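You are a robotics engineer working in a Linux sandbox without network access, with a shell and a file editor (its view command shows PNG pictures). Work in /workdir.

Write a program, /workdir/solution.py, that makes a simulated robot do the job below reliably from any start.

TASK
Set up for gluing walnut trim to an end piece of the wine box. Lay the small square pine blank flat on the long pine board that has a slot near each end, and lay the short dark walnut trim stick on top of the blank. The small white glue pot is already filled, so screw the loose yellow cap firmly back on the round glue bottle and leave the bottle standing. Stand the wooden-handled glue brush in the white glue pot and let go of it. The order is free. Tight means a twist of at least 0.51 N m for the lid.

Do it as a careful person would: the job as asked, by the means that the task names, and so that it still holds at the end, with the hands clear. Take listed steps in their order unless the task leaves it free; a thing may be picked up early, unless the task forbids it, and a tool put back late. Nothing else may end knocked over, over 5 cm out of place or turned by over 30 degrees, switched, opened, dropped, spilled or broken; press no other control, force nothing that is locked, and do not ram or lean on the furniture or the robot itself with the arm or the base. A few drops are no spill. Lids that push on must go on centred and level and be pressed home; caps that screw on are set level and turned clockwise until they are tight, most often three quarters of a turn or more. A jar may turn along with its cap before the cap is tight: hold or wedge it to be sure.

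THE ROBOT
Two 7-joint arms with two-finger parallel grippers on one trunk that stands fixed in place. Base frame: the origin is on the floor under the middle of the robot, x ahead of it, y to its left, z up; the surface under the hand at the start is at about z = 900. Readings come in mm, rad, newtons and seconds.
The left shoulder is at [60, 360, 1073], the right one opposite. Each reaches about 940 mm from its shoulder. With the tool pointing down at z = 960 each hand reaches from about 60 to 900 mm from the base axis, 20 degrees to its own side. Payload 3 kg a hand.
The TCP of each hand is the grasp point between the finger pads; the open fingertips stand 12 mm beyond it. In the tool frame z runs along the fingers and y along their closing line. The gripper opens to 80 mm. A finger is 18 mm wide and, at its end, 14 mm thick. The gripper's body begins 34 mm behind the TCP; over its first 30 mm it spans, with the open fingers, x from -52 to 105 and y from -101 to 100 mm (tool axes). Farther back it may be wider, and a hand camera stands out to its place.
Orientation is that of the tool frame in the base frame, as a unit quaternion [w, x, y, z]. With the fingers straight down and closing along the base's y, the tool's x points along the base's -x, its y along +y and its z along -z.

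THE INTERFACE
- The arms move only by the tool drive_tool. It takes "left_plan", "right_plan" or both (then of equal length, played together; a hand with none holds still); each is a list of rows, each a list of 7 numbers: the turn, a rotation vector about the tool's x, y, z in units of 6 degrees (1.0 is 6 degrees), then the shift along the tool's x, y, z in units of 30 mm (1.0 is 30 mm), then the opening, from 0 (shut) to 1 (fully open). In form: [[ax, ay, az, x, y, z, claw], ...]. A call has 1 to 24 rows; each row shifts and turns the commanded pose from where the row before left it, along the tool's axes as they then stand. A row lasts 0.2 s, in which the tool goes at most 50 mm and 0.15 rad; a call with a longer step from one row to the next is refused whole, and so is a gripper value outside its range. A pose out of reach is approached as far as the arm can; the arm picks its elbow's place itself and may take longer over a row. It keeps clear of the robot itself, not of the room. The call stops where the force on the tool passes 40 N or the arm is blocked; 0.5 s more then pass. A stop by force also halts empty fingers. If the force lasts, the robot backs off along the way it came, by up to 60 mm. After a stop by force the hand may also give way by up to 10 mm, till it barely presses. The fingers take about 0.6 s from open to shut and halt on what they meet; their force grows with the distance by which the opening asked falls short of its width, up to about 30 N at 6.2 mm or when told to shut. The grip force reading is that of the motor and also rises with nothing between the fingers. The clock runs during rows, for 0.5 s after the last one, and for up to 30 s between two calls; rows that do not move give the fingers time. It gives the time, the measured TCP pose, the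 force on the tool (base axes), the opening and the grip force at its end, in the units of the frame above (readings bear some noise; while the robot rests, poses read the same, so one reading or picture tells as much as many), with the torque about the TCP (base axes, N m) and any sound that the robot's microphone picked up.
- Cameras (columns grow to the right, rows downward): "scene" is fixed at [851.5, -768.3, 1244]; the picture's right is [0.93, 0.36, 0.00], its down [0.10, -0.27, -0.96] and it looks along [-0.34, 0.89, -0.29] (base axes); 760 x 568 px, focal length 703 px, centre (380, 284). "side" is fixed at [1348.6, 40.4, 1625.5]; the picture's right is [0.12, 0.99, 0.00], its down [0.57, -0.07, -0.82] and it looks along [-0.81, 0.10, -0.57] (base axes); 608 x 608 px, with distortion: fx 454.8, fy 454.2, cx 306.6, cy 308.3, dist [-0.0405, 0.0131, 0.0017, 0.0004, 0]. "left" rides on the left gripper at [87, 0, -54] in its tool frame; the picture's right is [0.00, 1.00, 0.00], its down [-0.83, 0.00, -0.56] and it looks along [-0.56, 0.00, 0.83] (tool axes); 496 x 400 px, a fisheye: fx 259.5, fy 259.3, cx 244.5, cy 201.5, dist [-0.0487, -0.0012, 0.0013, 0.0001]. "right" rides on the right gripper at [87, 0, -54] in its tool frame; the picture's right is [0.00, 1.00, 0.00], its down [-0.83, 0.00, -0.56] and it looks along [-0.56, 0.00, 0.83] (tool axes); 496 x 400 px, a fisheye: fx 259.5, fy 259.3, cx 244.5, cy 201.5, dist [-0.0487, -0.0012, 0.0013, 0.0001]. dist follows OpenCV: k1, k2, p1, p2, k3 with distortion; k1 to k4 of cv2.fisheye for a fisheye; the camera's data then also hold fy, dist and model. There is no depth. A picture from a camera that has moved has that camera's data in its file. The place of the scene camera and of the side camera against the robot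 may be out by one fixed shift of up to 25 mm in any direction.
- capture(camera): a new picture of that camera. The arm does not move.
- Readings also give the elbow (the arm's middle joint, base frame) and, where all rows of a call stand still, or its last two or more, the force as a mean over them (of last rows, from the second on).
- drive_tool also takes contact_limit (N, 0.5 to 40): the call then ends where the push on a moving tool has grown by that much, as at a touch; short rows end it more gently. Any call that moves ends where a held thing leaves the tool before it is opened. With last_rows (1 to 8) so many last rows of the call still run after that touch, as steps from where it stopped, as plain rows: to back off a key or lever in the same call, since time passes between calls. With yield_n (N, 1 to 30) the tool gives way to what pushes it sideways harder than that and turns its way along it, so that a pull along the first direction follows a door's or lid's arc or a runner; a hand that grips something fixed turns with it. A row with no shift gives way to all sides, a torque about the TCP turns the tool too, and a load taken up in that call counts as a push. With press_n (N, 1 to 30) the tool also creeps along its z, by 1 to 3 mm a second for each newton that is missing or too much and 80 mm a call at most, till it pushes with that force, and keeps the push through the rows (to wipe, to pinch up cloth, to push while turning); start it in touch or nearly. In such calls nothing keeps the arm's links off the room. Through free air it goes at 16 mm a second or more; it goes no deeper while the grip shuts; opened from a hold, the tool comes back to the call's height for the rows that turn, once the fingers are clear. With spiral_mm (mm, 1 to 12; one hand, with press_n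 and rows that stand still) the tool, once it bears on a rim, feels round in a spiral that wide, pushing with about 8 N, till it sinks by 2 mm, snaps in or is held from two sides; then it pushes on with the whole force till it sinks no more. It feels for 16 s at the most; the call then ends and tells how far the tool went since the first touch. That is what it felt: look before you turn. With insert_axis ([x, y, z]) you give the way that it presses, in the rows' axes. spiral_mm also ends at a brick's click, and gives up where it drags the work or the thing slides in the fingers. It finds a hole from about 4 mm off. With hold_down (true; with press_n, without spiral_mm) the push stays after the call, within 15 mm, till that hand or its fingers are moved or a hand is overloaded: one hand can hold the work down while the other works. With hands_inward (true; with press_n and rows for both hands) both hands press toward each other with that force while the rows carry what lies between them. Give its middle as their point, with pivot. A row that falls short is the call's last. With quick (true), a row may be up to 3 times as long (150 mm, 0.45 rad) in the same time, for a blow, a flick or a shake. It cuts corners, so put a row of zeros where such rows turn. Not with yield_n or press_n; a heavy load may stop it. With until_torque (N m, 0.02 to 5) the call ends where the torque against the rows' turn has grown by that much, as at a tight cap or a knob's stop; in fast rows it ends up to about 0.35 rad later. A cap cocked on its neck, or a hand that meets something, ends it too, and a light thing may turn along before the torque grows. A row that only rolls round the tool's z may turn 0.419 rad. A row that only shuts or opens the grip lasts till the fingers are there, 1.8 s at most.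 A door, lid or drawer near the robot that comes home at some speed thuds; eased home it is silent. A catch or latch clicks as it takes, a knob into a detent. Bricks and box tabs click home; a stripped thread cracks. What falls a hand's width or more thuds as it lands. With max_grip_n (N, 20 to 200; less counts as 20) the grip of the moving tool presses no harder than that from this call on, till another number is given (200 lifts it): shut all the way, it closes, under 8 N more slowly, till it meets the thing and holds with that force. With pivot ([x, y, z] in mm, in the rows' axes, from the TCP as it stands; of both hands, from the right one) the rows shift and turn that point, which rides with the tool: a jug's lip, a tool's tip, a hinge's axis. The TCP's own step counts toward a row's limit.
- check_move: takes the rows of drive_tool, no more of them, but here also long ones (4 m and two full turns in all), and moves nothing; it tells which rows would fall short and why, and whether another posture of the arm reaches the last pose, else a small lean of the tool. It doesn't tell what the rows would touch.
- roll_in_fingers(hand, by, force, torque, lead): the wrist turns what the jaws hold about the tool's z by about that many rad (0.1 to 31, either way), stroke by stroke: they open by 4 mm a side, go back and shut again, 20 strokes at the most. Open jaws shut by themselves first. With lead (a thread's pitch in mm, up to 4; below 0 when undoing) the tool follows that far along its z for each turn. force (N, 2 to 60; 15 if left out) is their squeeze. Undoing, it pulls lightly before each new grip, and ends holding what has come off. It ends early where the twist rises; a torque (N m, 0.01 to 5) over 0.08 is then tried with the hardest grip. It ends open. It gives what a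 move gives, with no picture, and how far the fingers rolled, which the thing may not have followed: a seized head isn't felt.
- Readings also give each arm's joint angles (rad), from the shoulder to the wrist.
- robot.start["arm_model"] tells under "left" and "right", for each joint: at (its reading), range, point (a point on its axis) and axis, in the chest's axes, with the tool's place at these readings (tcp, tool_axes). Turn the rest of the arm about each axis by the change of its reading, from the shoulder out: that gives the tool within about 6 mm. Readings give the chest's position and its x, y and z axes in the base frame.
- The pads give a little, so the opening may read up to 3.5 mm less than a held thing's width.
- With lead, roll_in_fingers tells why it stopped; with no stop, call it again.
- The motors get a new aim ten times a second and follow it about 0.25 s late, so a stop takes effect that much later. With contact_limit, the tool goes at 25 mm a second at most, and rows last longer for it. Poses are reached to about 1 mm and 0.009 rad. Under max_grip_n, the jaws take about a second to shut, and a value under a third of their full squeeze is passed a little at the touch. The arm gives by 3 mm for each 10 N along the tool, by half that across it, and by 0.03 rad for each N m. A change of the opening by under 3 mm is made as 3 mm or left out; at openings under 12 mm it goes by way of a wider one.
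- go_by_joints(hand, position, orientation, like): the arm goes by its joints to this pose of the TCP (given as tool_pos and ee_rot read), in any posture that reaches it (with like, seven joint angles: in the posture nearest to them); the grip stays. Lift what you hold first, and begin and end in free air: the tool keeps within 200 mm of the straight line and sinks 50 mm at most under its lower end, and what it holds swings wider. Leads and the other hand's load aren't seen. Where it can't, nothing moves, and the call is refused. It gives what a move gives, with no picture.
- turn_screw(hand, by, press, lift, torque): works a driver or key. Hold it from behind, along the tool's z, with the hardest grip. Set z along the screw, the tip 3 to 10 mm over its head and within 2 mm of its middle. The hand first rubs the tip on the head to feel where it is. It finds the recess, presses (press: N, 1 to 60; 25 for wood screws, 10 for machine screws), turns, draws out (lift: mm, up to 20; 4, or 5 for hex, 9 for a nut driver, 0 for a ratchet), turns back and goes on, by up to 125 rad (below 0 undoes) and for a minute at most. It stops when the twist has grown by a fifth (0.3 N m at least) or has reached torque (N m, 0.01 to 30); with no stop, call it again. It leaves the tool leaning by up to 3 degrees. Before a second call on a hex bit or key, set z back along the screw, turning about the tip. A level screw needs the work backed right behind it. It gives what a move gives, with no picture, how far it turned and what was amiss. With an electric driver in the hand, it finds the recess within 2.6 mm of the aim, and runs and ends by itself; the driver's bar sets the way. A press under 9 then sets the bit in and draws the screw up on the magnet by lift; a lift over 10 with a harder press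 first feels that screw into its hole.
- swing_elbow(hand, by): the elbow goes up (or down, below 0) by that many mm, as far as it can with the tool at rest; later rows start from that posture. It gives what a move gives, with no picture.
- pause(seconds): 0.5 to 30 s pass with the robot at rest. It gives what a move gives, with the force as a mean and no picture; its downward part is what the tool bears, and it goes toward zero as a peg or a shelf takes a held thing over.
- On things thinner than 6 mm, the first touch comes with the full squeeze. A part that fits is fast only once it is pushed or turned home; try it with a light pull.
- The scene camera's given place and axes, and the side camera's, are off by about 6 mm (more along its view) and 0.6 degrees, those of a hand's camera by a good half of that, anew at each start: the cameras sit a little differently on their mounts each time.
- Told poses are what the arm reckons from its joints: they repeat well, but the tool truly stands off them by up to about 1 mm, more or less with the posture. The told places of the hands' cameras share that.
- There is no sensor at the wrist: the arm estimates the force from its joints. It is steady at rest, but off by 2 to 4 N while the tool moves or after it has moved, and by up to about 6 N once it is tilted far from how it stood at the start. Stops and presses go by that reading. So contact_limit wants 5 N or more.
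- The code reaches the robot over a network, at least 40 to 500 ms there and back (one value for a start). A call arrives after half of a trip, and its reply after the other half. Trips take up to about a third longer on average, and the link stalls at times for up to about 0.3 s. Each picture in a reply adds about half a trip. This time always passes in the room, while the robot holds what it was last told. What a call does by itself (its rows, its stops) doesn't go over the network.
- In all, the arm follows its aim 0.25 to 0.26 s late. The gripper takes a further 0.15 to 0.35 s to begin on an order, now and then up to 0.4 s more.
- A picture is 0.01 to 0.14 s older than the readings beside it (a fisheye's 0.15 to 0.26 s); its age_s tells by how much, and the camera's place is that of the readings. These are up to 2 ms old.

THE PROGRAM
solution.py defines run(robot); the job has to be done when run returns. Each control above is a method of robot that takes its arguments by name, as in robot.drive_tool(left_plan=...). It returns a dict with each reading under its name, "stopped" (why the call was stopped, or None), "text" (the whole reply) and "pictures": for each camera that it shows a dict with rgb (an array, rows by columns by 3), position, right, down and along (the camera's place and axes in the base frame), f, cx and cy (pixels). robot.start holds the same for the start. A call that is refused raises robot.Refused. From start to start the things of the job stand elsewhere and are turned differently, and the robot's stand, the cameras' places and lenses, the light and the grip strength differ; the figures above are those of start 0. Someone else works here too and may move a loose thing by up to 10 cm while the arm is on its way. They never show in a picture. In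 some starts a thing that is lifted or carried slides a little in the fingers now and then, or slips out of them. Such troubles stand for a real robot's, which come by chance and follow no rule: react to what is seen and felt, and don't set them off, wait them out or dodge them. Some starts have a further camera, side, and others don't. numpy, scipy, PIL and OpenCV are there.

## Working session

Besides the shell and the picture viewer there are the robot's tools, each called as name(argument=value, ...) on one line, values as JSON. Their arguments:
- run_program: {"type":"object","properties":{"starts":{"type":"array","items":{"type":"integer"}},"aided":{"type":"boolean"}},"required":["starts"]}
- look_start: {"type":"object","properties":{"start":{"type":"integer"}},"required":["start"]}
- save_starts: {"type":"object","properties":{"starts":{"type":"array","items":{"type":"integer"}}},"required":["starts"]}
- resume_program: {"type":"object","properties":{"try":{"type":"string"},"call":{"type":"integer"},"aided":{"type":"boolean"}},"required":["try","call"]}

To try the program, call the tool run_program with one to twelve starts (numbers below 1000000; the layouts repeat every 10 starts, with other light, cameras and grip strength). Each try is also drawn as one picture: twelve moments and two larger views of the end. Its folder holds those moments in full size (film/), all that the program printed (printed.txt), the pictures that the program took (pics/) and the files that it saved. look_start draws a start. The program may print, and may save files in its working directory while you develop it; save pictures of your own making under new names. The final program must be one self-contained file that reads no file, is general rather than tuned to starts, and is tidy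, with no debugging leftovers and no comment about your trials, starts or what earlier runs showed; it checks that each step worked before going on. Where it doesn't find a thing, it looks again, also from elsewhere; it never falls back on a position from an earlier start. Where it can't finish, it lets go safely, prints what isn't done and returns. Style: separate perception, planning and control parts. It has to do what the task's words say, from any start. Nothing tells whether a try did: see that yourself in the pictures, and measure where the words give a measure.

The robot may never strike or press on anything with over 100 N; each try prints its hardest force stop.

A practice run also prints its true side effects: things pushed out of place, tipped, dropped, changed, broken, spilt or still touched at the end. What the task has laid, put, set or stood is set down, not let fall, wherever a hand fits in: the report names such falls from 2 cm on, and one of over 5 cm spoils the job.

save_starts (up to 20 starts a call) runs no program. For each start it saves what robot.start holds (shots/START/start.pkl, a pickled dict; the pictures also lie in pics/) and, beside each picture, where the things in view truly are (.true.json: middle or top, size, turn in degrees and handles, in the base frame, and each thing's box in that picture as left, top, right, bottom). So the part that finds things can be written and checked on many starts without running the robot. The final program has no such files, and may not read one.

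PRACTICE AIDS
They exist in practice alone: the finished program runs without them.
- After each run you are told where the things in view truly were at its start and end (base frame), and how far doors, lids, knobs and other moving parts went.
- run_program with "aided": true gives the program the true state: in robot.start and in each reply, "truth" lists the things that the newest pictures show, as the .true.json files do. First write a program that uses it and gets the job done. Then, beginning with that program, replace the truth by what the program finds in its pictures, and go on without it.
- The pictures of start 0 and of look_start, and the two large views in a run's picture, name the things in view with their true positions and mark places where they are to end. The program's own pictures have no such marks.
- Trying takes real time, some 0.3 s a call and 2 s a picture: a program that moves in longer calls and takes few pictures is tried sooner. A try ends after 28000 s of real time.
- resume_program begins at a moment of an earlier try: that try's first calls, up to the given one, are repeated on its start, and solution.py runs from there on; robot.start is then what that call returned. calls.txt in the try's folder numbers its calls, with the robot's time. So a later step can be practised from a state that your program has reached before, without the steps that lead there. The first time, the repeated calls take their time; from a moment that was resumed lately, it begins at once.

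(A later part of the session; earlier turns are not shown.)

```bash
cd /workdir; cut -c1-200 runs/044_start94/log.txt | sed -n 1,130p
```

```text
 289.3 survey 31 views, real 516 call 161 [420.5   0.  900. ] [array([-2.6,  1.4, -5. ]), array([ 4.6, -1.4,  0.2])]
 289.3    board [654.8 -40.  900. ] 92 s1.00 err [-0.2 -0. ] -0
 289.3    bottle [625.7 335.9 900. ] 0 s1.00 err [-0.3 -0.1] 0
 289.3    pot [751.7 209.6 900. ] 0 s0.94 err [-1.3 -0.4] 0
 289.3    cap [599.7 226.4 900. ] 0 s1.00 err [-0.3  0.4] 0
 289.3    brush [491.8 333.7 900. ] 253 s0.98 err [-0.2 -0.3] 0
 289.3    trim [ 473.7 -242.2  900. ] 32 s1.00 err [-0.3 -0.2] 0
 289.3    blank [497.6 -53.9 900. ] 121 s1.00 err [-0.4  0.1] -0
 289.3 == cap_bottle [] call 161 pic 31 real 520
 289.3 == turn_cap_over [] call 161 pic 31 real 520
 289.3 == transfer ['cap'] call 161 pic 31 real 580
 329.6   begin left c0.7 moving  (300, 0, 60, 0) 
 332.9   at hover p=[623.  186.5 992.8] w=80.0 F=[0.7, 0.4, -0.1]
 334.0   watch pic 32 cap [600.  225.9 900. ] 0 s1.00 err [ 0.  -0.1] 0
 338.1   at above p=[600.8 225.8 947.3] w=60.1 F=[0.4, 0.5, -0.4]
 343.5   at grip p=[599.4 226.1 916.7] w=60.1 F=[0.2, 0.8, -1.2]
 345.2   grip cap 38.8 28.1
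 349.6   at over p=[435.2 146.3 930.1] w=38.8 F=[0.0, 0.2, -0.2]
 353.7   lowered 0.4 p=[434.2 146.6 917.4] w=38.8 F=[1.3, 0.4, -0.7]
 356.3    truth cap [435.0, 146.0, 910.0] -90.0 0
 357.8   at away p=[435.5 146.4 967.3] w=59.5 F=[-0.5, -0.1, 0.0]
 362.5 == take_level ['cap'] call 192 pic 35 real 617
 375.7   begin right c1.9 flipping 10 0 -1
 379.1   at hover p=[ 362.2  133.9 1022.3] w=80.0 F=[-0.9, -1.2, 0.8]
 384.3   at front p=[386.9 137.8 912.6] w=60.1 F=[-1.1, 0.0, 2.2]
 387.4   at grip p=[432.1 146.3 912.5] w=60.1 F=[-1.0, 0.5, 0.8]
 389.2   grip cap 38.8 27.7
 394.4   at tipped p=[430.7 146.3 947.5] w=38.8 F=[-0.1, -0.1, 2.4]
 397.7   at over p=[432.9 146.  948. ] w=38.8 F=[-0.6, 0.2, 0.1]
 400.8   lowered 0.1 p=[430.7 146.5 912.6] w=38.8 F=[1.0, 0.7, 3.1]
 402.3    INHAND cap moved [ 4.8 -2.4  6.5] tilt off -0.2 [441.0, 145.0, 910.0] 91.0 180
 403.8    truth cap [441.0, 145.0, 910.0] 91.0 180
 405.2   at away p=[381.2 136.8 912.7] w=59.5 F=[-0.4, 0.5, 0.7]
 412.0 !! TROUBLE in go the right hand fell short by 63 mm and 2 degrees pic 36 call 222
 412.0 == let_go [] call 222 pic 37 real 645
 418.3 !! TROUBLE in go the right hand fell short by 57 mm and 1 degrees pic 36 call 229
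 418.3 == let_go [] call 229 pic 37 real 647
 424.6 !! TROUBLE in go the right hand fell short by 54 mm and 1 degrees pic 36 call 236
 424.6 == let_go [] call 236 pic 37 real 650
 429.0 !! TROUBLE in go the right hand fell short by 25 mm and 1 degrees pic 36 call 241
 429.0 == let_go [] call 241 pic 37 real 652
 433.3 !! TROUBLE in go the right hand fell short by 27 mm and 1 degrees pic 36 call 246
 433.3 == check [] call 246 pic 37 real 654
 433.3 == inspect ['bottle'] call 246 pic 37 real 654
 465.4    bottle [625.6 335.8 900. ] 0 s1.00 err [-0.4 -0.2] 0 
 465.4 == inspect ['cap'] call 265 pic 40 real 671
 498.8    cap [440.7 145.6 900. ] -0 s1.00 err [-0.3  0.6] 0 
 498.8 == cap_bottle [] call 284 pic 43 real 689
 498.8 == transfer ['cap'] call 284 pic 43 real 707
 517.5   begin left c0.7 moving  (0, 0, 60, 0)  50 0
 520.9   at hover p=[486.  145.2 992. ] w=79.7 F=[0.0, 0.8, 1.0]
 522.0   watch pic 44 cap [440.4 145.9 900. ] -0 s1.00 err [-0.6  0.9] 0
 525.2   at above p=[440.6 146.3 947. ] w=59.5 F=[-0.7, 2.0, 0.3]
 528.6   at grip p=[440.2 145.5 916.8] w=59.5 F=[-0.5, -0.4, 0.2]
 530.4   grip cap 38.8 28.4
 534.2    INHAND cap moved [ 1.2 -0.1  0.6] tilt off -179.7 [471.0, 331.0, 961.0] 90.0 180
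 536.6   at over p=[499.2 514.8 967.4] w=38.8 F=[-0.1, -0.2, -0.3]
 541.2   lowered -0.4 p=[500.  514.8 916.6] w=38.8 F=[1.1, 0.7, 0.4]
 544.2    truth cap [501.0, 516.0, 910.0] 91.0 180
 545.7   at away p=[499.8 515.9 966.8] w=59.8 F=[0.2, -0.4, -0.9]
 563.0   begin right c2.7 holding 15 87
 567.0   at hover p=[ 564.8  320.9 1090.4] w=59.5 F=[-0.9, -0.9, 1.2]
 568.2   watch pic 48 bottle [626.4 336.2 900. ] 0 s0.99 err [0.4 0.2] 0
 570.7   at front p=[579.2 323.5 988.2] w=59.5 F=[-0.2, 0.3, 0.9]
 573.3   at grip p=[624.1 335.  986.3] w=59.5 F=[0.7, -0.5, 0.9]
 574.9   grip bottle 57.0 27.9
 574.9 == seat_cap ['left'] call 323 pic 49 real 757
 578.3   begin left c0.6 capping (60, 0, 60, 0) 60
 581.7   at hover p=[522.7 553.8 991.8] w=80.0 F=[-0.1, 0.1, -0.2]
 582.8   watch pic 50 cap [499.9 516.  900. ] -0 s1.00 err [-1.1  0. ] 0
 585.8   at above p=[500.3 515.3 947.3] w=59.8 F=[1.0, 0.7, -1.8]
 590.1   at grip p=[499.8 515.8 917.3] w=59.8 F=[0.7, -0.4, -0.1]
 591.9   grip cap 38.8 28.0
 591.9 !! TROUBLE in seat_cap the cap lies upside down pic 51 call 336
 591.9 == let_go [] call 336 pic 52 real 775
 594.4    INHAND cap moved [0. 0. 0.] tilt off -180.0 [499.0, 516.0, 910.0] 90.0 180
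 595.2   lowered 0.0 p=[499.8 515.8 917.3] w=38.8 F=[0.7, -0.3, -0.1]
 597.5    truth cap [499.0, 516.0, 910.0] 90.0 180
 607.8   lowered 0.0 p=[623.8 335.2 986.7] w=57.0 F=[1.8, 0.0, -0.3]
 615.8 == check [] call 353 pic 52 real 789
 615.8 == inspect ['bottle'] call 353 pic 52 real 789
 638.5    bottle [625.5 335.8 900. ] 0 s1.00 err [-0.5 -0.2] 0 
 638.5 == inspect ['cap'] call 368 pic 55 real 801
 657.7    cap [498.3 516.6 900. ] -0 s1.00 err [-0.7  0.6] 0 
 657.7 == cap_bottle [] call 380 pic 58 real 811
 657.7 == turn_cap_over [] call 380 pic 58 real 811
 657.7 == transfer ['cap'] call 380 pic 58 real 854
 674.8   begin left c0.4 moving  (90, 0, 60, 0) 
 678.1   at hover p=[498.  562.  991.7] w=79.7 F=[0.4, 1.3, -0.6]
 679.3   watch pic 59 cap [498.2 516.1 900. ] -0 s1.00 err [-0.8  0.1] 0
 682.5   at above p=[498.  515.8 946.6] w=59.5 F=[0.3, 0.7, -1.3]
 685.8   at grip p=[498.3 516.3 917.6] w=59.5 F=[-0.7, 0.3, -0.6]
 687.6   grip cap 38.4 27.9
 689.9    INHAND cap moved [0.2 0.1 0.3] tilt off -180.0 [466.0, 577.0, 923.0] 90.0 180
 691.4   at over p=[434.5 636.6 931.3] w=38.4 F=[1.0, -0.2, -0.5]
 695.6   lowered 0.3 p=[433.9 636.1 917.3] w=38.4 F=[-0.6, -0.6, 1.8]
 698.5    truth cap [434.0, 636.0, 910.0] 90.0 180
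 700.0   at away p=[434.  636.9 967.8] w=60.5 F=[0.1, -0.1, -0.3]
 705.0 == take_level ['cap'] call 406 pic 62 real 884
 709.0   begin left c1.2 flipping -10 0 1
 712.4   at hover p=[ 362.6  648.7 1023.5] w=80.0 F=[-1.1, 2.9, 0.5]
 717.7   at front p=[387.2 645.1 912.2] w=60.1 F=[-1.8, 3.1, -0.1]
 720.8   at grip p=[430.9 636.8 912.7] w=60.1 F=[-1.6, 2.0, 0.2]
 722.5   grip cap 38.1 28.3
 724.5    INHAND cap moved [-0.1 -1.1 -0.2] tilt off -179.8 [435.0, 638.0, 945.0] 90.0 180
 727.8    INHAND cap moved [-0.2  1.6  0.3] tilt off -0.2 [434.0, 639.0, 947.0] 169.0 90
 727.8   at tipped p=[430.5 637.1 947.3] w=38.1 F=[-2.0, 3.3, -1.7]
 731.0    INHAND cap moved [0.8 0.2 0.1] tilt off 179.8 [435.0, 637.0, 949.0] -110.0 0
 731.0   at over p=[431.7 637.1 947.3] w=38.1 F=[-1.2, 1.7, -0.8]
 733.9   lowered 0.7 p=[430.7 637.8 913.2] w=38.1 F=[-0.8, 2.4, -0.9]
 735.2    INHAND cap moved [-0.  -2.3 -3.8] tilt off 179.4 [430.0, 636.0, 915.0] -99.0 0
 736.5    truth cap [430.0, 628.0, 915.0] -104.0 0
 737.9    truth cap [385.0, 635.0, 914.0] -113.0 1
 737.9   at away p=[382.5 645.7 912.1] w=60.1 F=[-0.8, 2.8, -0.4]
 739.2    truth cap [355.0, 640.0, 914.0] -113.0 1
 742.7    text: 91.1] left joints allow a turn about the tool's z of: [1.571, -4.189] chest position: [-0.1, 0.2, 1073.1] chest axes: [[1.0, 0.0, 0.0], [0.0, 1.0, -0.0001], [0.0, 0.0001, 1.0]] heard: 
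 744.0 == inspect ['cap'] call 429 pic 64 real 908
 784.4 == sweep [] call 457 pic 70 real 933
 951.5    cap [434.3 636.5 900. ] -0 s0.00 err [79.3 -3.5] 0 MISSING
 968.4   begin right c2.5 holding 15 87
 972.5   at hover p=[ 563.1  321.  1091.2] w=80.0 F=[0.6, -1.2, -0.7]
 973.6   watch pic 99 bottle [626.2 336.  900. ] 0 s0.99 err [0.2 0. ] 0
 976.3   at front p=[580.6 323.8 986.7] w=80.0 F=[0.1, -0.5, 0.9]
 978.8   at grip p=[622.7 335.3 986.8] w=80.0 F=[-0.4, 1.9, 0.1]
 980.9   grip bottle 57.0 27.8
 980.9 == seat_cap ['left'] call 582 pic 100 real 1053
 984.2   begin left c0.2 capping (60, 0, 60, 0) 60
 987.6   at hover p=[457.  675.7 991.6] w=80.0 F=[0.1, -0.1, 0.6]
 988.8 !! TROUBLE in watch the cap is not where it was pic 101 call 588
 988.8 == let_go [] call 588 pic 102 real 1063
```

```bash
cd /workdir; cut -c1-200 runs/044_start97/log.txt | grep -n "flipping\|TROUBLE\|cap" | sed -n 1,70p; grep -n -A14 "flipping" runs/044_start9[0-9]/log.txt | grep "truth cap\|flipping\|INHAND" | cut -c1-170
```

```text
5: 303.2    cap [651.9 244.9 900. ] 0 s1.00 err [ 1.9 -1.1] 0
9: 303.2 == cap_bottle [] call 160 pic 31 real 488
10: 303.2 == turn_cap_over [] call 160 pic 31 real 488
11: 303.2 == transfer ['cap'] call 160 pic 31 real 597
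14: 348.4   watch pic 32 cap [651.  244.4 900. ] 0 s1.00 err [ 1.  -1.6] 0
17: 361.2   grip cap 39.0 31.0
20: 375.7    truth cap [485.0, 605.0, 910.0] -90.0 0
22: 382.9 == take_level ['cap'] call 192 pic 35 real 638
23: 390.2   begin left c1.2 flipping -0 0 1
27: 406.9    truth cap [485.0, 609.0, 910.0] -91.0 0
28: 406.9   grip cap 38.7 31.1
29: 412.6    INHAND cap moved [-3.1  2.9  0.7] tilt off -0.1 [486.0, 611.0, 948.0] 170.0 90
31: 416.1    INHAND cap moved [ 0.5  3.4 -0. ] tilt off 0.0 [486.0, 608.0, 952.0] 91.0 180
34: 420.7    INHAND cap moved [ 7.6 -0.8  0.4] tilt off 0.0 [486.0, 606.0, 910.0] 91.0 180
35: 422.2    truth cap [486.0, 606.0, 910.0] 91.0 180
37: 430.6 == inspect ['cap'] call 217 pic 37 real 664
38: 451.7    cap [486.2 606.2 900. ] 0 s1.00 err [0.2 0.2] 0 
45: 484.9 == seat_cap ['left'] call 244 pic 42 real 702
46: 488.2   begin left c0.2 capping (60, 0, 60, 0) 60
48: 493.5   watch pic 43 cap [485.7 606.4 900. ] 0 s1.00 err [-0.3  0.4] 0
51: 503.6   grip cap 38.5 30.6
52: 503.6 !! TROUBLE in seat_cap the cap lies upside down pic 44 call 256
54: 506.2    INHAND cap moved [0. 0. 0.] tilt off -180.0 [485.0, 607.0, 910.0] 91.0 180
56: 510.1    truth cap [485.0, 607.0, 910.0] 91.0 180
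61: 562.3 == inspect ['cap'] call 291 pic 48 real 758
62: 589.4    cap [485.  606.6 900. ] 0 s1.00 err [ 0.  -0.4] 0 
63: 589.4 == cap_bottle [] call 306 pic 51 real 772
64: 589.4 == turn_cap_over [] call 306 pic 51 real 772
65: 589.4 == take_level ['cap'] call 306 pic 51 real 773
66: 594.1   begin left c1.1 flipping -10 0 1
70: 610.7   grip cap 38.0 31.1
71: 613.1    INHAND cap moved [-0.2  0.3 -0.4] tilt off -178.6 [485.0, 608.0, 945.0] 91.0 179
72: 616.6    INHAND cap moved [-2.9  0.1  0.8] tilt off -0.6 [486.0, 612.0, 950.0] 169.0 90
74: 620.0    INHAND cap moved [-0.   3.5 -0.7] tilt off 178.7 [485.0, 609.0, 952.0] -111.0 1
77: 624.7    INHAND cap moved [1.  2.9 4.3] tilt off 179.8 [490.0, 611.0, 917.0] -98.0 0
78: 626.1    truth cap [487.0, 619.0, 910.0] -110.0 0
80: 634.2 == inspect ['cap'] call 330 pic 53 real 797
81: 652.6    cap [485.3 619.9 900. ] 0 s1.00 err [-1.7  0.9] 0 
88: 685.0 == seat_cap ['left'] call 354 pic 58 real 843
89: 688.5   begin left c0.1 capping (60, 0, 60, 0) 60
91: 693.9   watch pic 59 cap [487.4 618.7 900. ] 0 s1.00 err [ 0.4 -0.3] 0
94: 704.6   grip cap 38.9 31.3
95: 711.5    INHAND cap moved [-54.1 132.7 203.9] tilt off -3.3 [467.0, 400.0, 915.0] -98.0 4
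98: 711.5 !! TROUBLE in go the left hand was stopped: stopped in row 17 (left hand): the held thing left the tool; the commanded pose is now the measured one pic 60 call 369
105: 763.2 == inspect ['cap'] call 400 pic 64 real 898
108: 984.4    cap [556.2 286.4 900. ] 0 s0.00 err [  89.2 -113.6] 0 MISSING
178:1551.2 !! TROUBLE in go the left hand was stopped: stopped in row 9 (left hand): the held thing left the tool; the commanded pose is now the measured one pic 144 call 815
253:2516.8 == inspect ['cap'] call 1324 pic 231 real 2700
255:2773.8    cap [556.2 286.4 900. ] 0 s0.00 err [  89.2 -113.6] 0 MISSING
runs/044_start94/log.txt:23: 375.7   begin right c1.9 flipping 10 0 -1
runs/044_start94/log.txt-31- 402.3    INHAND cap moved [ 4.8 -2.4  6.5] tilt off -0.2 [441.0, 145.0, 910.0] 91.0 180
runs/044_start94/log.txt-32- 403.8    truth cap [441.0, 145.0, 910.0] 91.0 180
runs/044_start94/log.txt:100: 709.0   begin left c1.2 flipping -10 0 1
runs/044_start94/log.txt-105- 724.5    INHAND cap moved [-0.1 -1.1 -0.2] tilt off -179.8 [435.0, 638.0, 945.0] 90.0 180
runs/044_start94/log.txt-106- 727.8    INHAND cap moved [-0.2  1.6  0.3] tilt off -0.2 [434.0, 639.0, 947.0] 169.0 90
runs/044_start94/log.txt-108- 731.0    INHAND cap moved [0.8 0.2 0.1] tilt off 179.8 [435.0, 637.0, 949.0] -110.0 0
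runs/044_start94/log.txt-111- 735.2    INHAND cap moved [-0.  -2.3 -3.8] tilt off 179.4 [430.0, 636.0, 915.0] -99.0 0
runs/044_start94/log.txt-112- 736.5    truth cap [430.0, 628.0, 915.0] -104.0 0
runs/044_start94/log.txt-113- 737.9    truth cap [385.0, 635.0, 914.0] -113.0 1
runs/044_start95/log.txt:23: 379.7   begin right c1.8 flipping -30 0 -1
runs/044_start95/log.txt-31- 406.3    INHAND cap moved [ 6.2 -0.2  0.1] tilt off -0.3 [486.0, 122.0, 910.0] 71.0 180
runs/044_start95/log.txt-32- 407.3    truth cap [486.0, 122.0, 910.0] 71.0 180
runs/044_start95/log.txt:87: 713.0   begin right c2.5 flipping -70 0 -1
runs/044_start95/log.txt-92- 728.7    INHAND cap moved [-0.5 -0.6  0.1] tilt off -180.0 [483.0, 153.0, 944.0] 110.0 180
runs/044_start95/log.txt-93- 731.9    INHAND cap moved [ 0.2  0.4 -0.1] tilt off -0.2 [484.0, 150.0, 948.0] -170.0 90
runs/044_start95/log.txt-95- 735.1    INHAND cap moved [ 0.6  0.1 -0.1] tilt off 179.7 [483.0, 153.0, 950.0] -90.0 0
runs/044_start95/log.txt-98- 739.4    INHAND cap moved [ 5.2 -0.9 -0.3] tilt off 179.7 [483.0, 152.0, 910.0] -90.0 0
runs/044_start95/log.txt-99- 740.4    truth cap [483.0, 152.0, 910.0] -90.0 0
runs/044_start97/log.txt:23: 390.2   begin left c1.2 flipping -0 0 1
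runs/044_start97/log.txt-27- 406.9    truth cap [485.0, 609.0, 910.0] -91.0 0
runs/044_start97/log.txt-29- 412.6    INHAND cap moved [-3.1  2.9  0.7] tilt off -0.1 [486.0, 611.0, 948.0] 170.0 90
runs/044_start97/log.txt-31- 416.1    INHAND cap moved [ 0.5  3.4 -0. ] tilt off 0.0 [486.0, 608.0, 952.0] 91.0 180
runs/044_start97/log.txt-34- 420.7    INHAND cap moved [ 7.6 -0.8  0.4] tilt off 0.0 [486.0, 606.0, 910.0] 91.0 180
runs/044_start97/log.txt-35- 422.2    truth cap [486.0, 606.0, 910.0] 91.0 180
runs/044_start97/log.txt:66: 594.1   begin left c1.1 flipping -10 0 1
runs/044_start97/log.txt-71- 613.1    INHAND cap moved [-0.2  0.3 -0.4] tilt off -178.6 [485.0, 608.0, 945.0] 91.0 179
runs/044_start97/log.txt-72- 616.6    INHAND cap moved [-2.9  0.1  0.8] tilt off -0.6 [486.0, 612.0, 950.0] 169.0 90
runs/044_start97/log.txt-74- 620.0    INHAND cap moved [-0.   3.5 -0.7] tilt off 178.7 [485.0, 609.0, 952.0] -111.0 1
runs/044_start97/log.txt-77- 624.7    INHAND cap moved [1.  2.9 4.3] tilt off 179.8 [490.0, 611.0, 917.0] -98.0 0
runs/044_start97/log.txt-78- 626.1    truth cap [487.0, 619.0, 910.0] -110.0 0
runs/044_start98/log.txt:23: 434.7   begin right c1.4 flipping 10 0 -1
runs/044_start98/log.txt-31- 465.7    INHAND cap moved [ 5.   0.1 -0.8] tilt off -0.1 [436.0, -9.0, 910.0] 112.0 180
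runs/044_start98/log.txt-32- 467.3    truth cap [436.0, -9.0, 910.0] 112.0 180
runs/044_start98/log.txt:63: 664.3   begin right c1.3 flipping 10 0 -1
runs/044_start98/log.txt-68- 682.9    INHAND cap moved [ 0.2  0.3 -0.1] tilt off -179.6 [434.0, -8.0, 946.0] 111.0 180
runs/044_start98/log.txt-69- 686.4    INHAND cap moved [-0.8 -0.1 -0.1] tilt off -1.5 [434.0, -10.0, 947.0] -173.0 91
runs/044_start98/log.txt-71- 690.0    INHAND cap moved [-0.2 -0.4 -0.3] tilt off 179.4 [435.0, -8.0, 950.0] -92.0 0
runs/044_start98/log.txt-74- 695.0    INHAND cap moved [ 4.5 -0.7 -3. ] tilt off 179.6 [432.0, -9.0, 910.0] -91.0 0
runs/044_start98/log.txt-75- 696.3    truth cap [432.0, -9.0, 910.0] -91.0 0
```

```bash
cd /workdir; cut -c1-170 runs/044_start99/log.txt | grep -n -v "CYCLE\|ease\| touch \|twist" | sed -n '/stand_brush/,$p' | head -150
```

```text
206:1254.2 == stand_brush [] call 694 pic 117 real 1632
207:1254.2 == transfer ['brush'] call 694 pic 117 real 1658
208:1277.0   begin left c0.2 moving  (0, 0, 36.0, 0) 
209:1280.9   at hover p=[584.1 371.9 988.7] w=79.7 F=[0.8, 0.3, 1.2]
210:1282.0   watch pic 118 brush [584.3 372.  900. ] 330 s1.00 err [1.3 1. ] -0
211:1285.5   at above p=[584.4 372.4 944.2] w=35.8 F=[0.3, 0.5, 1.1]
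212:1288.7   at grip p=[584.  371.6 913. ] w=35.8 F=[-0.8, -0.3, 0.0]
213:1289.9   grip brush 13.0 41.4
214:1293.1   at over p=[501.4 292.6 927.6] w=13.0 F=[-0.6, 1.8, 1.0]
215:1297.0   lowered -0.6 p=[500.7 292.4 912.9] w=13.0 F=[-1.5, -0.1, 1.4]
216:1299.7    truth brush [500.0, 293.0, 905.0] 0.0 0
217:1301.1   at away p=[501.6 292.  963.4] w=36.0 F=[0.9, 0.1, -0.9]
218:1305.7 == take_level ['brush'] call 722 pic 121 real 1683
219:1317.2   begin right c2.3 standing 25 -90 -60
220:1320.4   at hover p=[ 380.5  261.9 1015.1] w=79.9 F=[4.9, 0.3, -2.2]
221:1326.0   at front p=[403.8 272.2 905. ] w=47.9 F=[4.1, 0.8, -2.1]
222:1329.0   at grip p=[444.1 291.6 905.1] w=47.9 F=[4.3, 1.2, -3.4]
223:1330.5   grip brush 10.4 40.9
224:1335.5   at tipped p=[ 523.2  291.7 1078. ] w=10.4 F=[3.1, -0.8, -2.2]
225:1337.7    INHAND brush moved [-80.3 -86.8  56.5] tilt off 51.6 [578.0, 153.0, 935.0] 17.0 32
226:1337.7    stopped: stopped in row 9 (right hand): the held thing left the tool; the commanded pose is now the measured one
227:1337.7 !! TROUBLE in go the right hand was stopped: stopped in row 9 (right hand): the held thing left the tool; the commanded pose is now the measured one pic 122 call 7
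228:1337.7 == let_go [] call 740 pic 123 real 1703
229:1338.5    INHAND brush moved [-25.3  -8.3  20.1] tilt off 83.6 [568.0, 142.0, 905.0] 20.0 0
230:1342.3    truth brush [568.0, 142.0, 905.0] 20.0 0
231:1346.4 == check [] call 747 pic 123 real 1707
232:1346.4 == inspect ['pot'] call 747 pic 123 real 1707
233:1363.5    pot [840.7 -43.1 900. ] 0 s1.00 err [-0.3 -0.1] 0 
234:1363.5 == inspect ['brush'] call 759 pic 126 real 1717
235:1385.2    brush [568.4 142.9 900. ] 20 s0.95 err [0.4 0.9] -0 
236:1385.2 == stand_brush [] call 773 pic 129 real 1733
237:1385.2 == transfer ['brush'] call 773 pic 129 real 1812
238:1418.7   begin left c2.6 moving  (0, 18, 36.0, 25) 
239:1421.8   at hover p=[614.3 159.8 986.6] w=79.9 F=[0.7, 0.7, -1.1]
240:1422.9   watch pic 130 brush [568.5 143.2 900. ] 19 s1.00 err [0.5 1.2] -1
241:1426.0   at above p=[600.9 153.8 945.1] w=36.5 F=[-0.7, 2.1, 0.4]
242:1431.7   at grip p=[591.8 150.7 914.9] w=36.5 F=[1.8, 1.4, 0.6]
243:1432.9   grip brush 18.0 41.0
244:1435.7   at over p=[510.1 181.8 929.7] w=18.0 F=[0.5, -0.6, 1.1]
245:1439.5   lowered 0.2 p=[510.5 181.9 915.9] w=18.0 F=[0.3, 1.5, 0.3]
246:1441.9    truth brush [492.0, 164.0, 905.0] 45.0 0
247:1443.4   at away p=[521.1 192.8 962.9] w=36.0 F=[0.5, -0.2, -2.1]
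248:1448.5 == take_level ['brush'] call 802 pic 133 real 1843
249:1461.3   begin right c1.9 standing -25 90 75 50 0
250:1465.2   at hover p=[ 385.7  100.7 1015.4] w=79.9 F=[5.1, 2.7, -1.8]
251:1470.2   at front p=[408.7 108.3 905.6] w=48.1 F=[5.6, 1.8, -2.9]
252:1473.2   at grip p=[451.1 125.4 905.8] w=48.1 F=[3.3, 0.7, -2.8]
253:1474.6   grip brush 10.4 41.0
254:1480.5   at tipped p=[ 505.6  180.4 1115. ] w=10.4 F=[2.8, -1.2, -4.2]
255:1485.7   at over p=[ 839.2  -42.3 1095.8] w=10.4 F=[2.8, 0.0, -1.4]
256:1486.8   watch pic 135 pot [841.6 -43.2 900. ] 0 s1.00 err [ 0.6 -0.2] 0
257:1487.8   at over p=[ 840.7  -42.5 1095.2] w=10.4 F=[2.3, 0.8, -2.4]
262:1545.8    INHAND brush moved [-1.7  0.5  1.5] tilt off 0.5 [837.0, -43.0, 989.0] -2.0 89
265:1566.3    INHAND brush moved [ 2.2 -0.5  5.1] tilt off 0.2 [840.0, -44.0, 984.0] 76.0 89
267:1569.1    INHAND brush moved [-0.2  3.2 -0.1] tilt off 2.2 [839.0, -47.0, 984.0] 75.0 87
268:1570.3    INHAND brush moved [0.6 6.1 0.1] tilt off 7.2 [838.0, -53.0, 984.0] 75.0 82
270:1574.3    truth brush [838.0, -53.0, 984.0] 75.0 83
271:1576.3    truth brush [823.0, -103.0, 937.0] 73.0 18
272:1576.3   at away p=[ 816.3  -36.2 1095.8] w=44.5 F=[3.5, -1.3, -3.0]
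273:1577.5    truth brush [822.0, -104.0, 935.0] 74.0 22
274:1580.5 == check_brush [] call 909 pic 136 real 1951
275:1598.9 == inspect ['pot', 'brush'] call 921 pic 139 real 1961
276:1614.5    pot [841.1 -42.5 900. ] 0 s0.96 err [0.1 0.5] 0 
277:1614.5    brush [ 823.3 -100.8  927.2] 74 s0.95 tilt [  0. -20.] err [1.3 3.2] -0 
278:1614.5 == stand_brush [] call 932 pic 142 real 1990
279:1614.5 == transfer ['brush'] call 932 pic 142 real 2017
280:1647.9   begin right c3.3 moving  (0, 0, 36.0, 0)  50 0
281:1651.4   at hover p=[ 814.7 -129.5 1010.7] w=79.9 F=[2.3, 0.9, -3.1]
282:1652.5   watch pic 143 brush [823.9 -97.4 928.4] 74 s0.94 tilt [  0. -20.] err [1.9 6.6] -0
283:1656.5   at above p=[ 819.9 -112.   969.8] w=36.0 F=[3.4, -1.5, -3.3]
284:1659.5   at grip p=[ 822.9 -102.3  941.3] w=36.0 F=[1.2, -1.1, -1.3]
285:1660.7   grip brush 13.1 41.2
286:1664.3    INHAND brush moved [ 0.2 -0.3  0.3] tilt off 18.2 [660.0, -102.0, 1014.0] 37.0 2
287:1666.6   at over p=[ 501.4 -100.  1020. ] w=13.1 F=[4.0, 1.0, -1.5]
288:1669.9    INHAND brush moved [ 0.  -0.1  3.3] tilt off 18.2 [498.0, -101.0, 919.0] 0.0 2
289:1671.7   lowered 1.3 p=[ 501.4 -101.   914.8] w=13.0 F=[4.1, -0.5, 1.5]
290:1672.9    INHAND brush moved [-0.5  0.1 -0.6] tilt off 20.2 [498.0, -101.0, 905.0] 0.0 0
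291:1673.9    truth brush [498.0, -101.0, 905.0] 0.0 0
292:1675.3   at away p=[ 501.1 -101.6  963.3] w=36.0 F=[2.8, -0.7, -1.8]
293:1680.4 == take_level ['brush'] call 958 pic 146 real 2055
294:1686.3   begin right c2.1 standing -45 90 90
295:1689.7   at hover p=[ 395.1  -49.1 1015. ] w=79.6 F=[2.8, 0.3, -2.5]
296:1694.6   at front p=[412.1 -66.3 904.6] w=47.5 F=[5.3, 0.7, -3.0]
297:1697.6   at grip p=[444.2 -98.4 905.9] w=47.5 F=[4.2, 1.6, -3.1]
298:1699.0   grip brush 10.4 40.7
299:1703.9   at tipped p=[ 523.7  -97.8 1077. ] w=10.4 F=[4.6, 1.9, -3.2]
300:1708.3   at over p=[ 838.4  -43.6 1095. ] w=10.4 F=[5.7, -1.4, -2.9]
301:1709.4   watch pic 148 pot [842.1 -42.7 900. ] 0 s1.00 err [1.1 0.3] 0
302:1710.4   at over p=[ 839.9  -42.6 1094.7] w=10.4 F=[3.5, -1.2, -2.8]
309:1792.5    INHAND brush moved [0.5 0.1 5.3] tilt off 0.6 [843.0, -43.0, 984.0] -90.0 90
314:1815.7    INHAND brush moved [-4.2 -0.3 -5.5] tilt off 0.3 [843.0, -43.0, 984.0] -90.0 91
317:1824.7    INHAND brush moved [-2.2 -0.1  1.1] tilt off 0.0 [837.0, -42.0, 985.0] -14.0 91
320:1836.1    INHAND brush moved [1.2 0.4 5.4] tilt off 0.3 [842.0, -43.0, 984.0] -90.0 91
329:1889.3    INHAND brush moved [-4.5 -0.4 -2.4] tilt off 0.7 [842.0, -44.0, 984.0] 90.0 89
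334:1917.4    INHAND brush moved [ 4.8 -0.5  3.9] tilt off 1.0 [842.0, -44.0, 984.0] -91.0 90
339:1944.7    INHAND brush moved [-2.6  0.6 -1. ] tilt off -0.4 [842.0, -43.0, 984.0] 91.0 90
344:1970.9    INHAND brush moved [-2.3  0.3  0.9] tilt off 0.1 [842.0, -43.0, 984.0] 130.0 90
346:1974.9    truth brush [842.0, -43.0, 984.0] 130.0 90
347:1976.9   at away p=[ 796.9  -42.5 1082.3] w=44.5 F=[2.8, 0.7, -2.1]
348:1982.6 == check_brush [] call 1214 pic 149 real 2317
349:2001.4 == check [] call 1226 pic 152 real 2330
350:2001.4 == inspect ['bottle'] call 1226 pic 152 real 2330
351:2028.2    bottle [556.8  51.4 900. ] 0 s1.00 err [-0.2  0.4] 0 
352:2028.2 == check_brush [] call 1243 pic 155 real 2344
353:2048.8 == inspect ['board', 'trim', 'blank'] call 1255 pic 158 real 2357
354:2071.2    board [ 730.6 -170.7  900. ] 90 s0.86 err [0.6 0.3] -0 
355:2071.2    trim [ 733.9 -169.8  936. ] -180 s1.00 err [-0.1  0.2] 0 
356:2071.2    blank [ 733.5 -170.6  918. ] 90 s0.97 err [0.5 0.4] 0 
357:2071.2 == inspect ['pot'] call 1270 pic 161 real 2374
358:2092.7    pot [840.5 -44.9 900. ] 0 s0.91 err [-0.5  0.1] 0 
```

```bash
cd /workdir; cut -c1-190 runs/044_start99/log.txt | grep -n -B12 -A12 "stopped" | head -60; cat runs/044_start99/printed.txt
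```

```text
17- 344.1   begin left c3.4 capping (60, 0, 60, 0) 60
18- 347.5   at hover p=[673.  157.6 992.3] w=79.9 F=[-0.7, 1.7, 0.1]
19- 348.6   watch pic 34 cap [650.1 120.7 900. ] 0 s1.00 err [0.1 1.7] 0
20- 352.6   at above p=[649.9 120.3 947.1] w=59.9 F=[0.2, 0.3, 1.3]
21- 356.6   at grip p=[650.  120.2 917.2] w=59.9 F=[-0.1, -0.2, 2.3]
22- 358.4   grip cap 38.5 40.9
23- 362.4   at near p=[ 581.6   96.1 1123.3] w=38.2 F=[-0.1, 0.5, 1.0]
24- 363.4   watch pic 36 bottle [555.6  52.8 900. ] 0 s1.00 err [-0.4  1.8] 0
25- 367.7   at over p=[ 555.6   53.3 1095.8] w=38.2 F=[-0.1, 0.4, 1.6]
26- 371.3   press {} p=[ 555.7   52.3 1071.9] w=38.2 F=[0.7, 0.2, -0.1]
27- 371.3 == screw [] call 206 pic 37 real 630
28- 372.5    truth cap [556.0, 51.0, 1065.0] -94.0 0
29: 404.7    stopped: stopped in row 17 (left hand): the torque grew by the amount asked; the commanded pose is now the measured one
30- 413.4   twist -0.40 yaw 179 p=[ 556.    52.1 1070.4] w=38.7 F=[0.0, 1.3, 2.1]
31- 422.9   twist 0.32 yaw 178 p=[ 555.9   51.9 1070.3] w=38.7 F=[0.7, 0.1, -0.2]
32- 424.1 == let_go [] call 238 pic 37 real 677
33- 433.8   lowered 0.0 p=[554.   51.5 978.1] w=56.9 F=[3.6, 1.0, -2.1]
34- 441.8 == inspect ['bottle'] call 251 pic 37 real 687
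35- 469.3    bottle [556.8  51.3 900. ] 0 s1.00 err [-0.2  0.3] 0 
36- 469.3 == lay_blank [] call 268 pic 40 real 701
37- 469.3 == drag [] call 268 pic 40 real 723
38- 484.9   begin right c0.3 dragging  60 12
39- 488.6   at hover p=[ 564.9 -138.8 1032.1] w=79.9 F=[2.9, 1.9, -2.5]
40- 489.7   watch pic 41 blank [ 561.9 -132.1  900. ] 49 s1.00 err [-0.1  0.9] 0
41- 493.1   at above p=[ 565.  -138.1  956.1] w=43.9 F=[1.0, 1.4, -0.9]
42- 498.0   press {} p=[ 564.4 -139.   931.7] w=43.9 F=[0.1, 0.8, 12.6]
43- 500.6    truth blank [514.0, -156.0, 909.0] -120.0 0
44- 500.6   slid None p=[ 516.  -161.9  931.9] w=43.7 F=[5.0, 5.9, 9.5]
45- 505.7   remeasure pic 43 True blank [ 513.  -155.3  900. ] 60 s1.00 err [0.  0.7] -0
46- 509.5 == drag [] call 289 pic 44 real 760
47- 523.5   begin right c0.2 dragging  90 12
48- 526.5   at hover p=[ 515.9 -164.3 1031.6] w=79.9 F=[1.6, 1.6, -0.9]
49- 527.6   watch pic 45 blank [ 513.1 -155.4  900. ] 60 s1.00 err [0.1 0.6] -0
50- 530.8   at above p=[ 515.9 -163.9  956.5] w=43.9 F=[4.0, 1.9, -0.5]
51: 534.9    stopped: stopped in row 3 (right hand): the force on the tool passed its limit at 40 N (the readings are from after the stop); the commanded pose is now the me
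52- 534.9   press {} p=[ 516.7 -165.1  932. ] w=43.9 F=[1.8, 0.4, 1.0]
53- 538.9    truth blank [499.0, -156.0, 909.0] -119.0 0
54- 538.9   slid None p=[ 503.8 -162.   931.8] w=43.4 F=[6.1, -0.1, 12.0]
55- 544.2   remeasure pic 47 True blank [ 499.  -155.4  900. ] 61 s1.00 err [0.  0.6] -0
56- 548.2 == drag [] call 310 pic 48 real 818
57- 563.7   begin right c0.2 dragging  120 12
58- 566.7   at hover p=[ 505.  -164.4 1031.6] w=79.9 F=[2.2, 1.3, -0.9]
59- 567.8   watch pic 49 blank [ 498.8 -155.6  900. ] 61 s1.00 err [-0.2  0.4] -0
60- 571.0   at above p=[ 504.7 -166.1  956.3] w=43.9 F=[0.8, 1.7, 0.2]
61- 575.9   press {} p=[ 505.7 -165.4  931.6] w=43.7 F=[-2.1, 1.4, 13.2]
62- 579.2    truth blank [496.0, -155.0, 909.0] -119.0 0
63- 579.2   slid None p=[ 505.8 -160.8  931.8] w=43.7 F=[4.0, -2.2, 12.8]
--
214-1293.1   at over p=[501.4 292.6 927.6] w=13.0 F=[-0.6, 1.8, 1.0]
215-1297.0   lowered -0.6 p=[500.7 292.4 912.9] w=13.0 F=[-1.5, -0.1, 1.4]
216-1299.7    truth brush [500.0, 293.0, 905.0] 0.0 0
217-1301.1   at away p=[501.6 292.  963.4] w=36.0 F=[0.9, 0.1, -0.9]
218-1305.7 == take_level ['brush'] call 722 pic 121 real 1683
219-1317.2   begin right c2.3 standing 25 -90 -60
220-1320.4   at hover p=[ 380.5  261.9 1015.1] w=79.9 F=[4.9, 0.3, -2.2]
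221-1326.0   at front p=[403.8 272.2 905. ] w=47.9 F=[4.1, 0.8, -2.1]
222-1329.0   at grip p=[444.1 291.6 905.1] w=47.9 F=[4.3, 1.2, -3.4]
223-1330.5   grip brush 10.4 40.9
224-1335.5   at tipped p=[ 523.2  291.7 1078. ] w=10.4 F=[3.1, -0.8, -2.2]
225-1337.7    INHAND brush moved [-80.3 -86.8  56.5] tilt off 51.6 [578.0, 153.0, 935.0] 17.0 32
While standing the brush in the pot: the right hand was stopped: stopped in row 9 (right hand): the held thing left the tool; the commanded pose is now the measured one.
```

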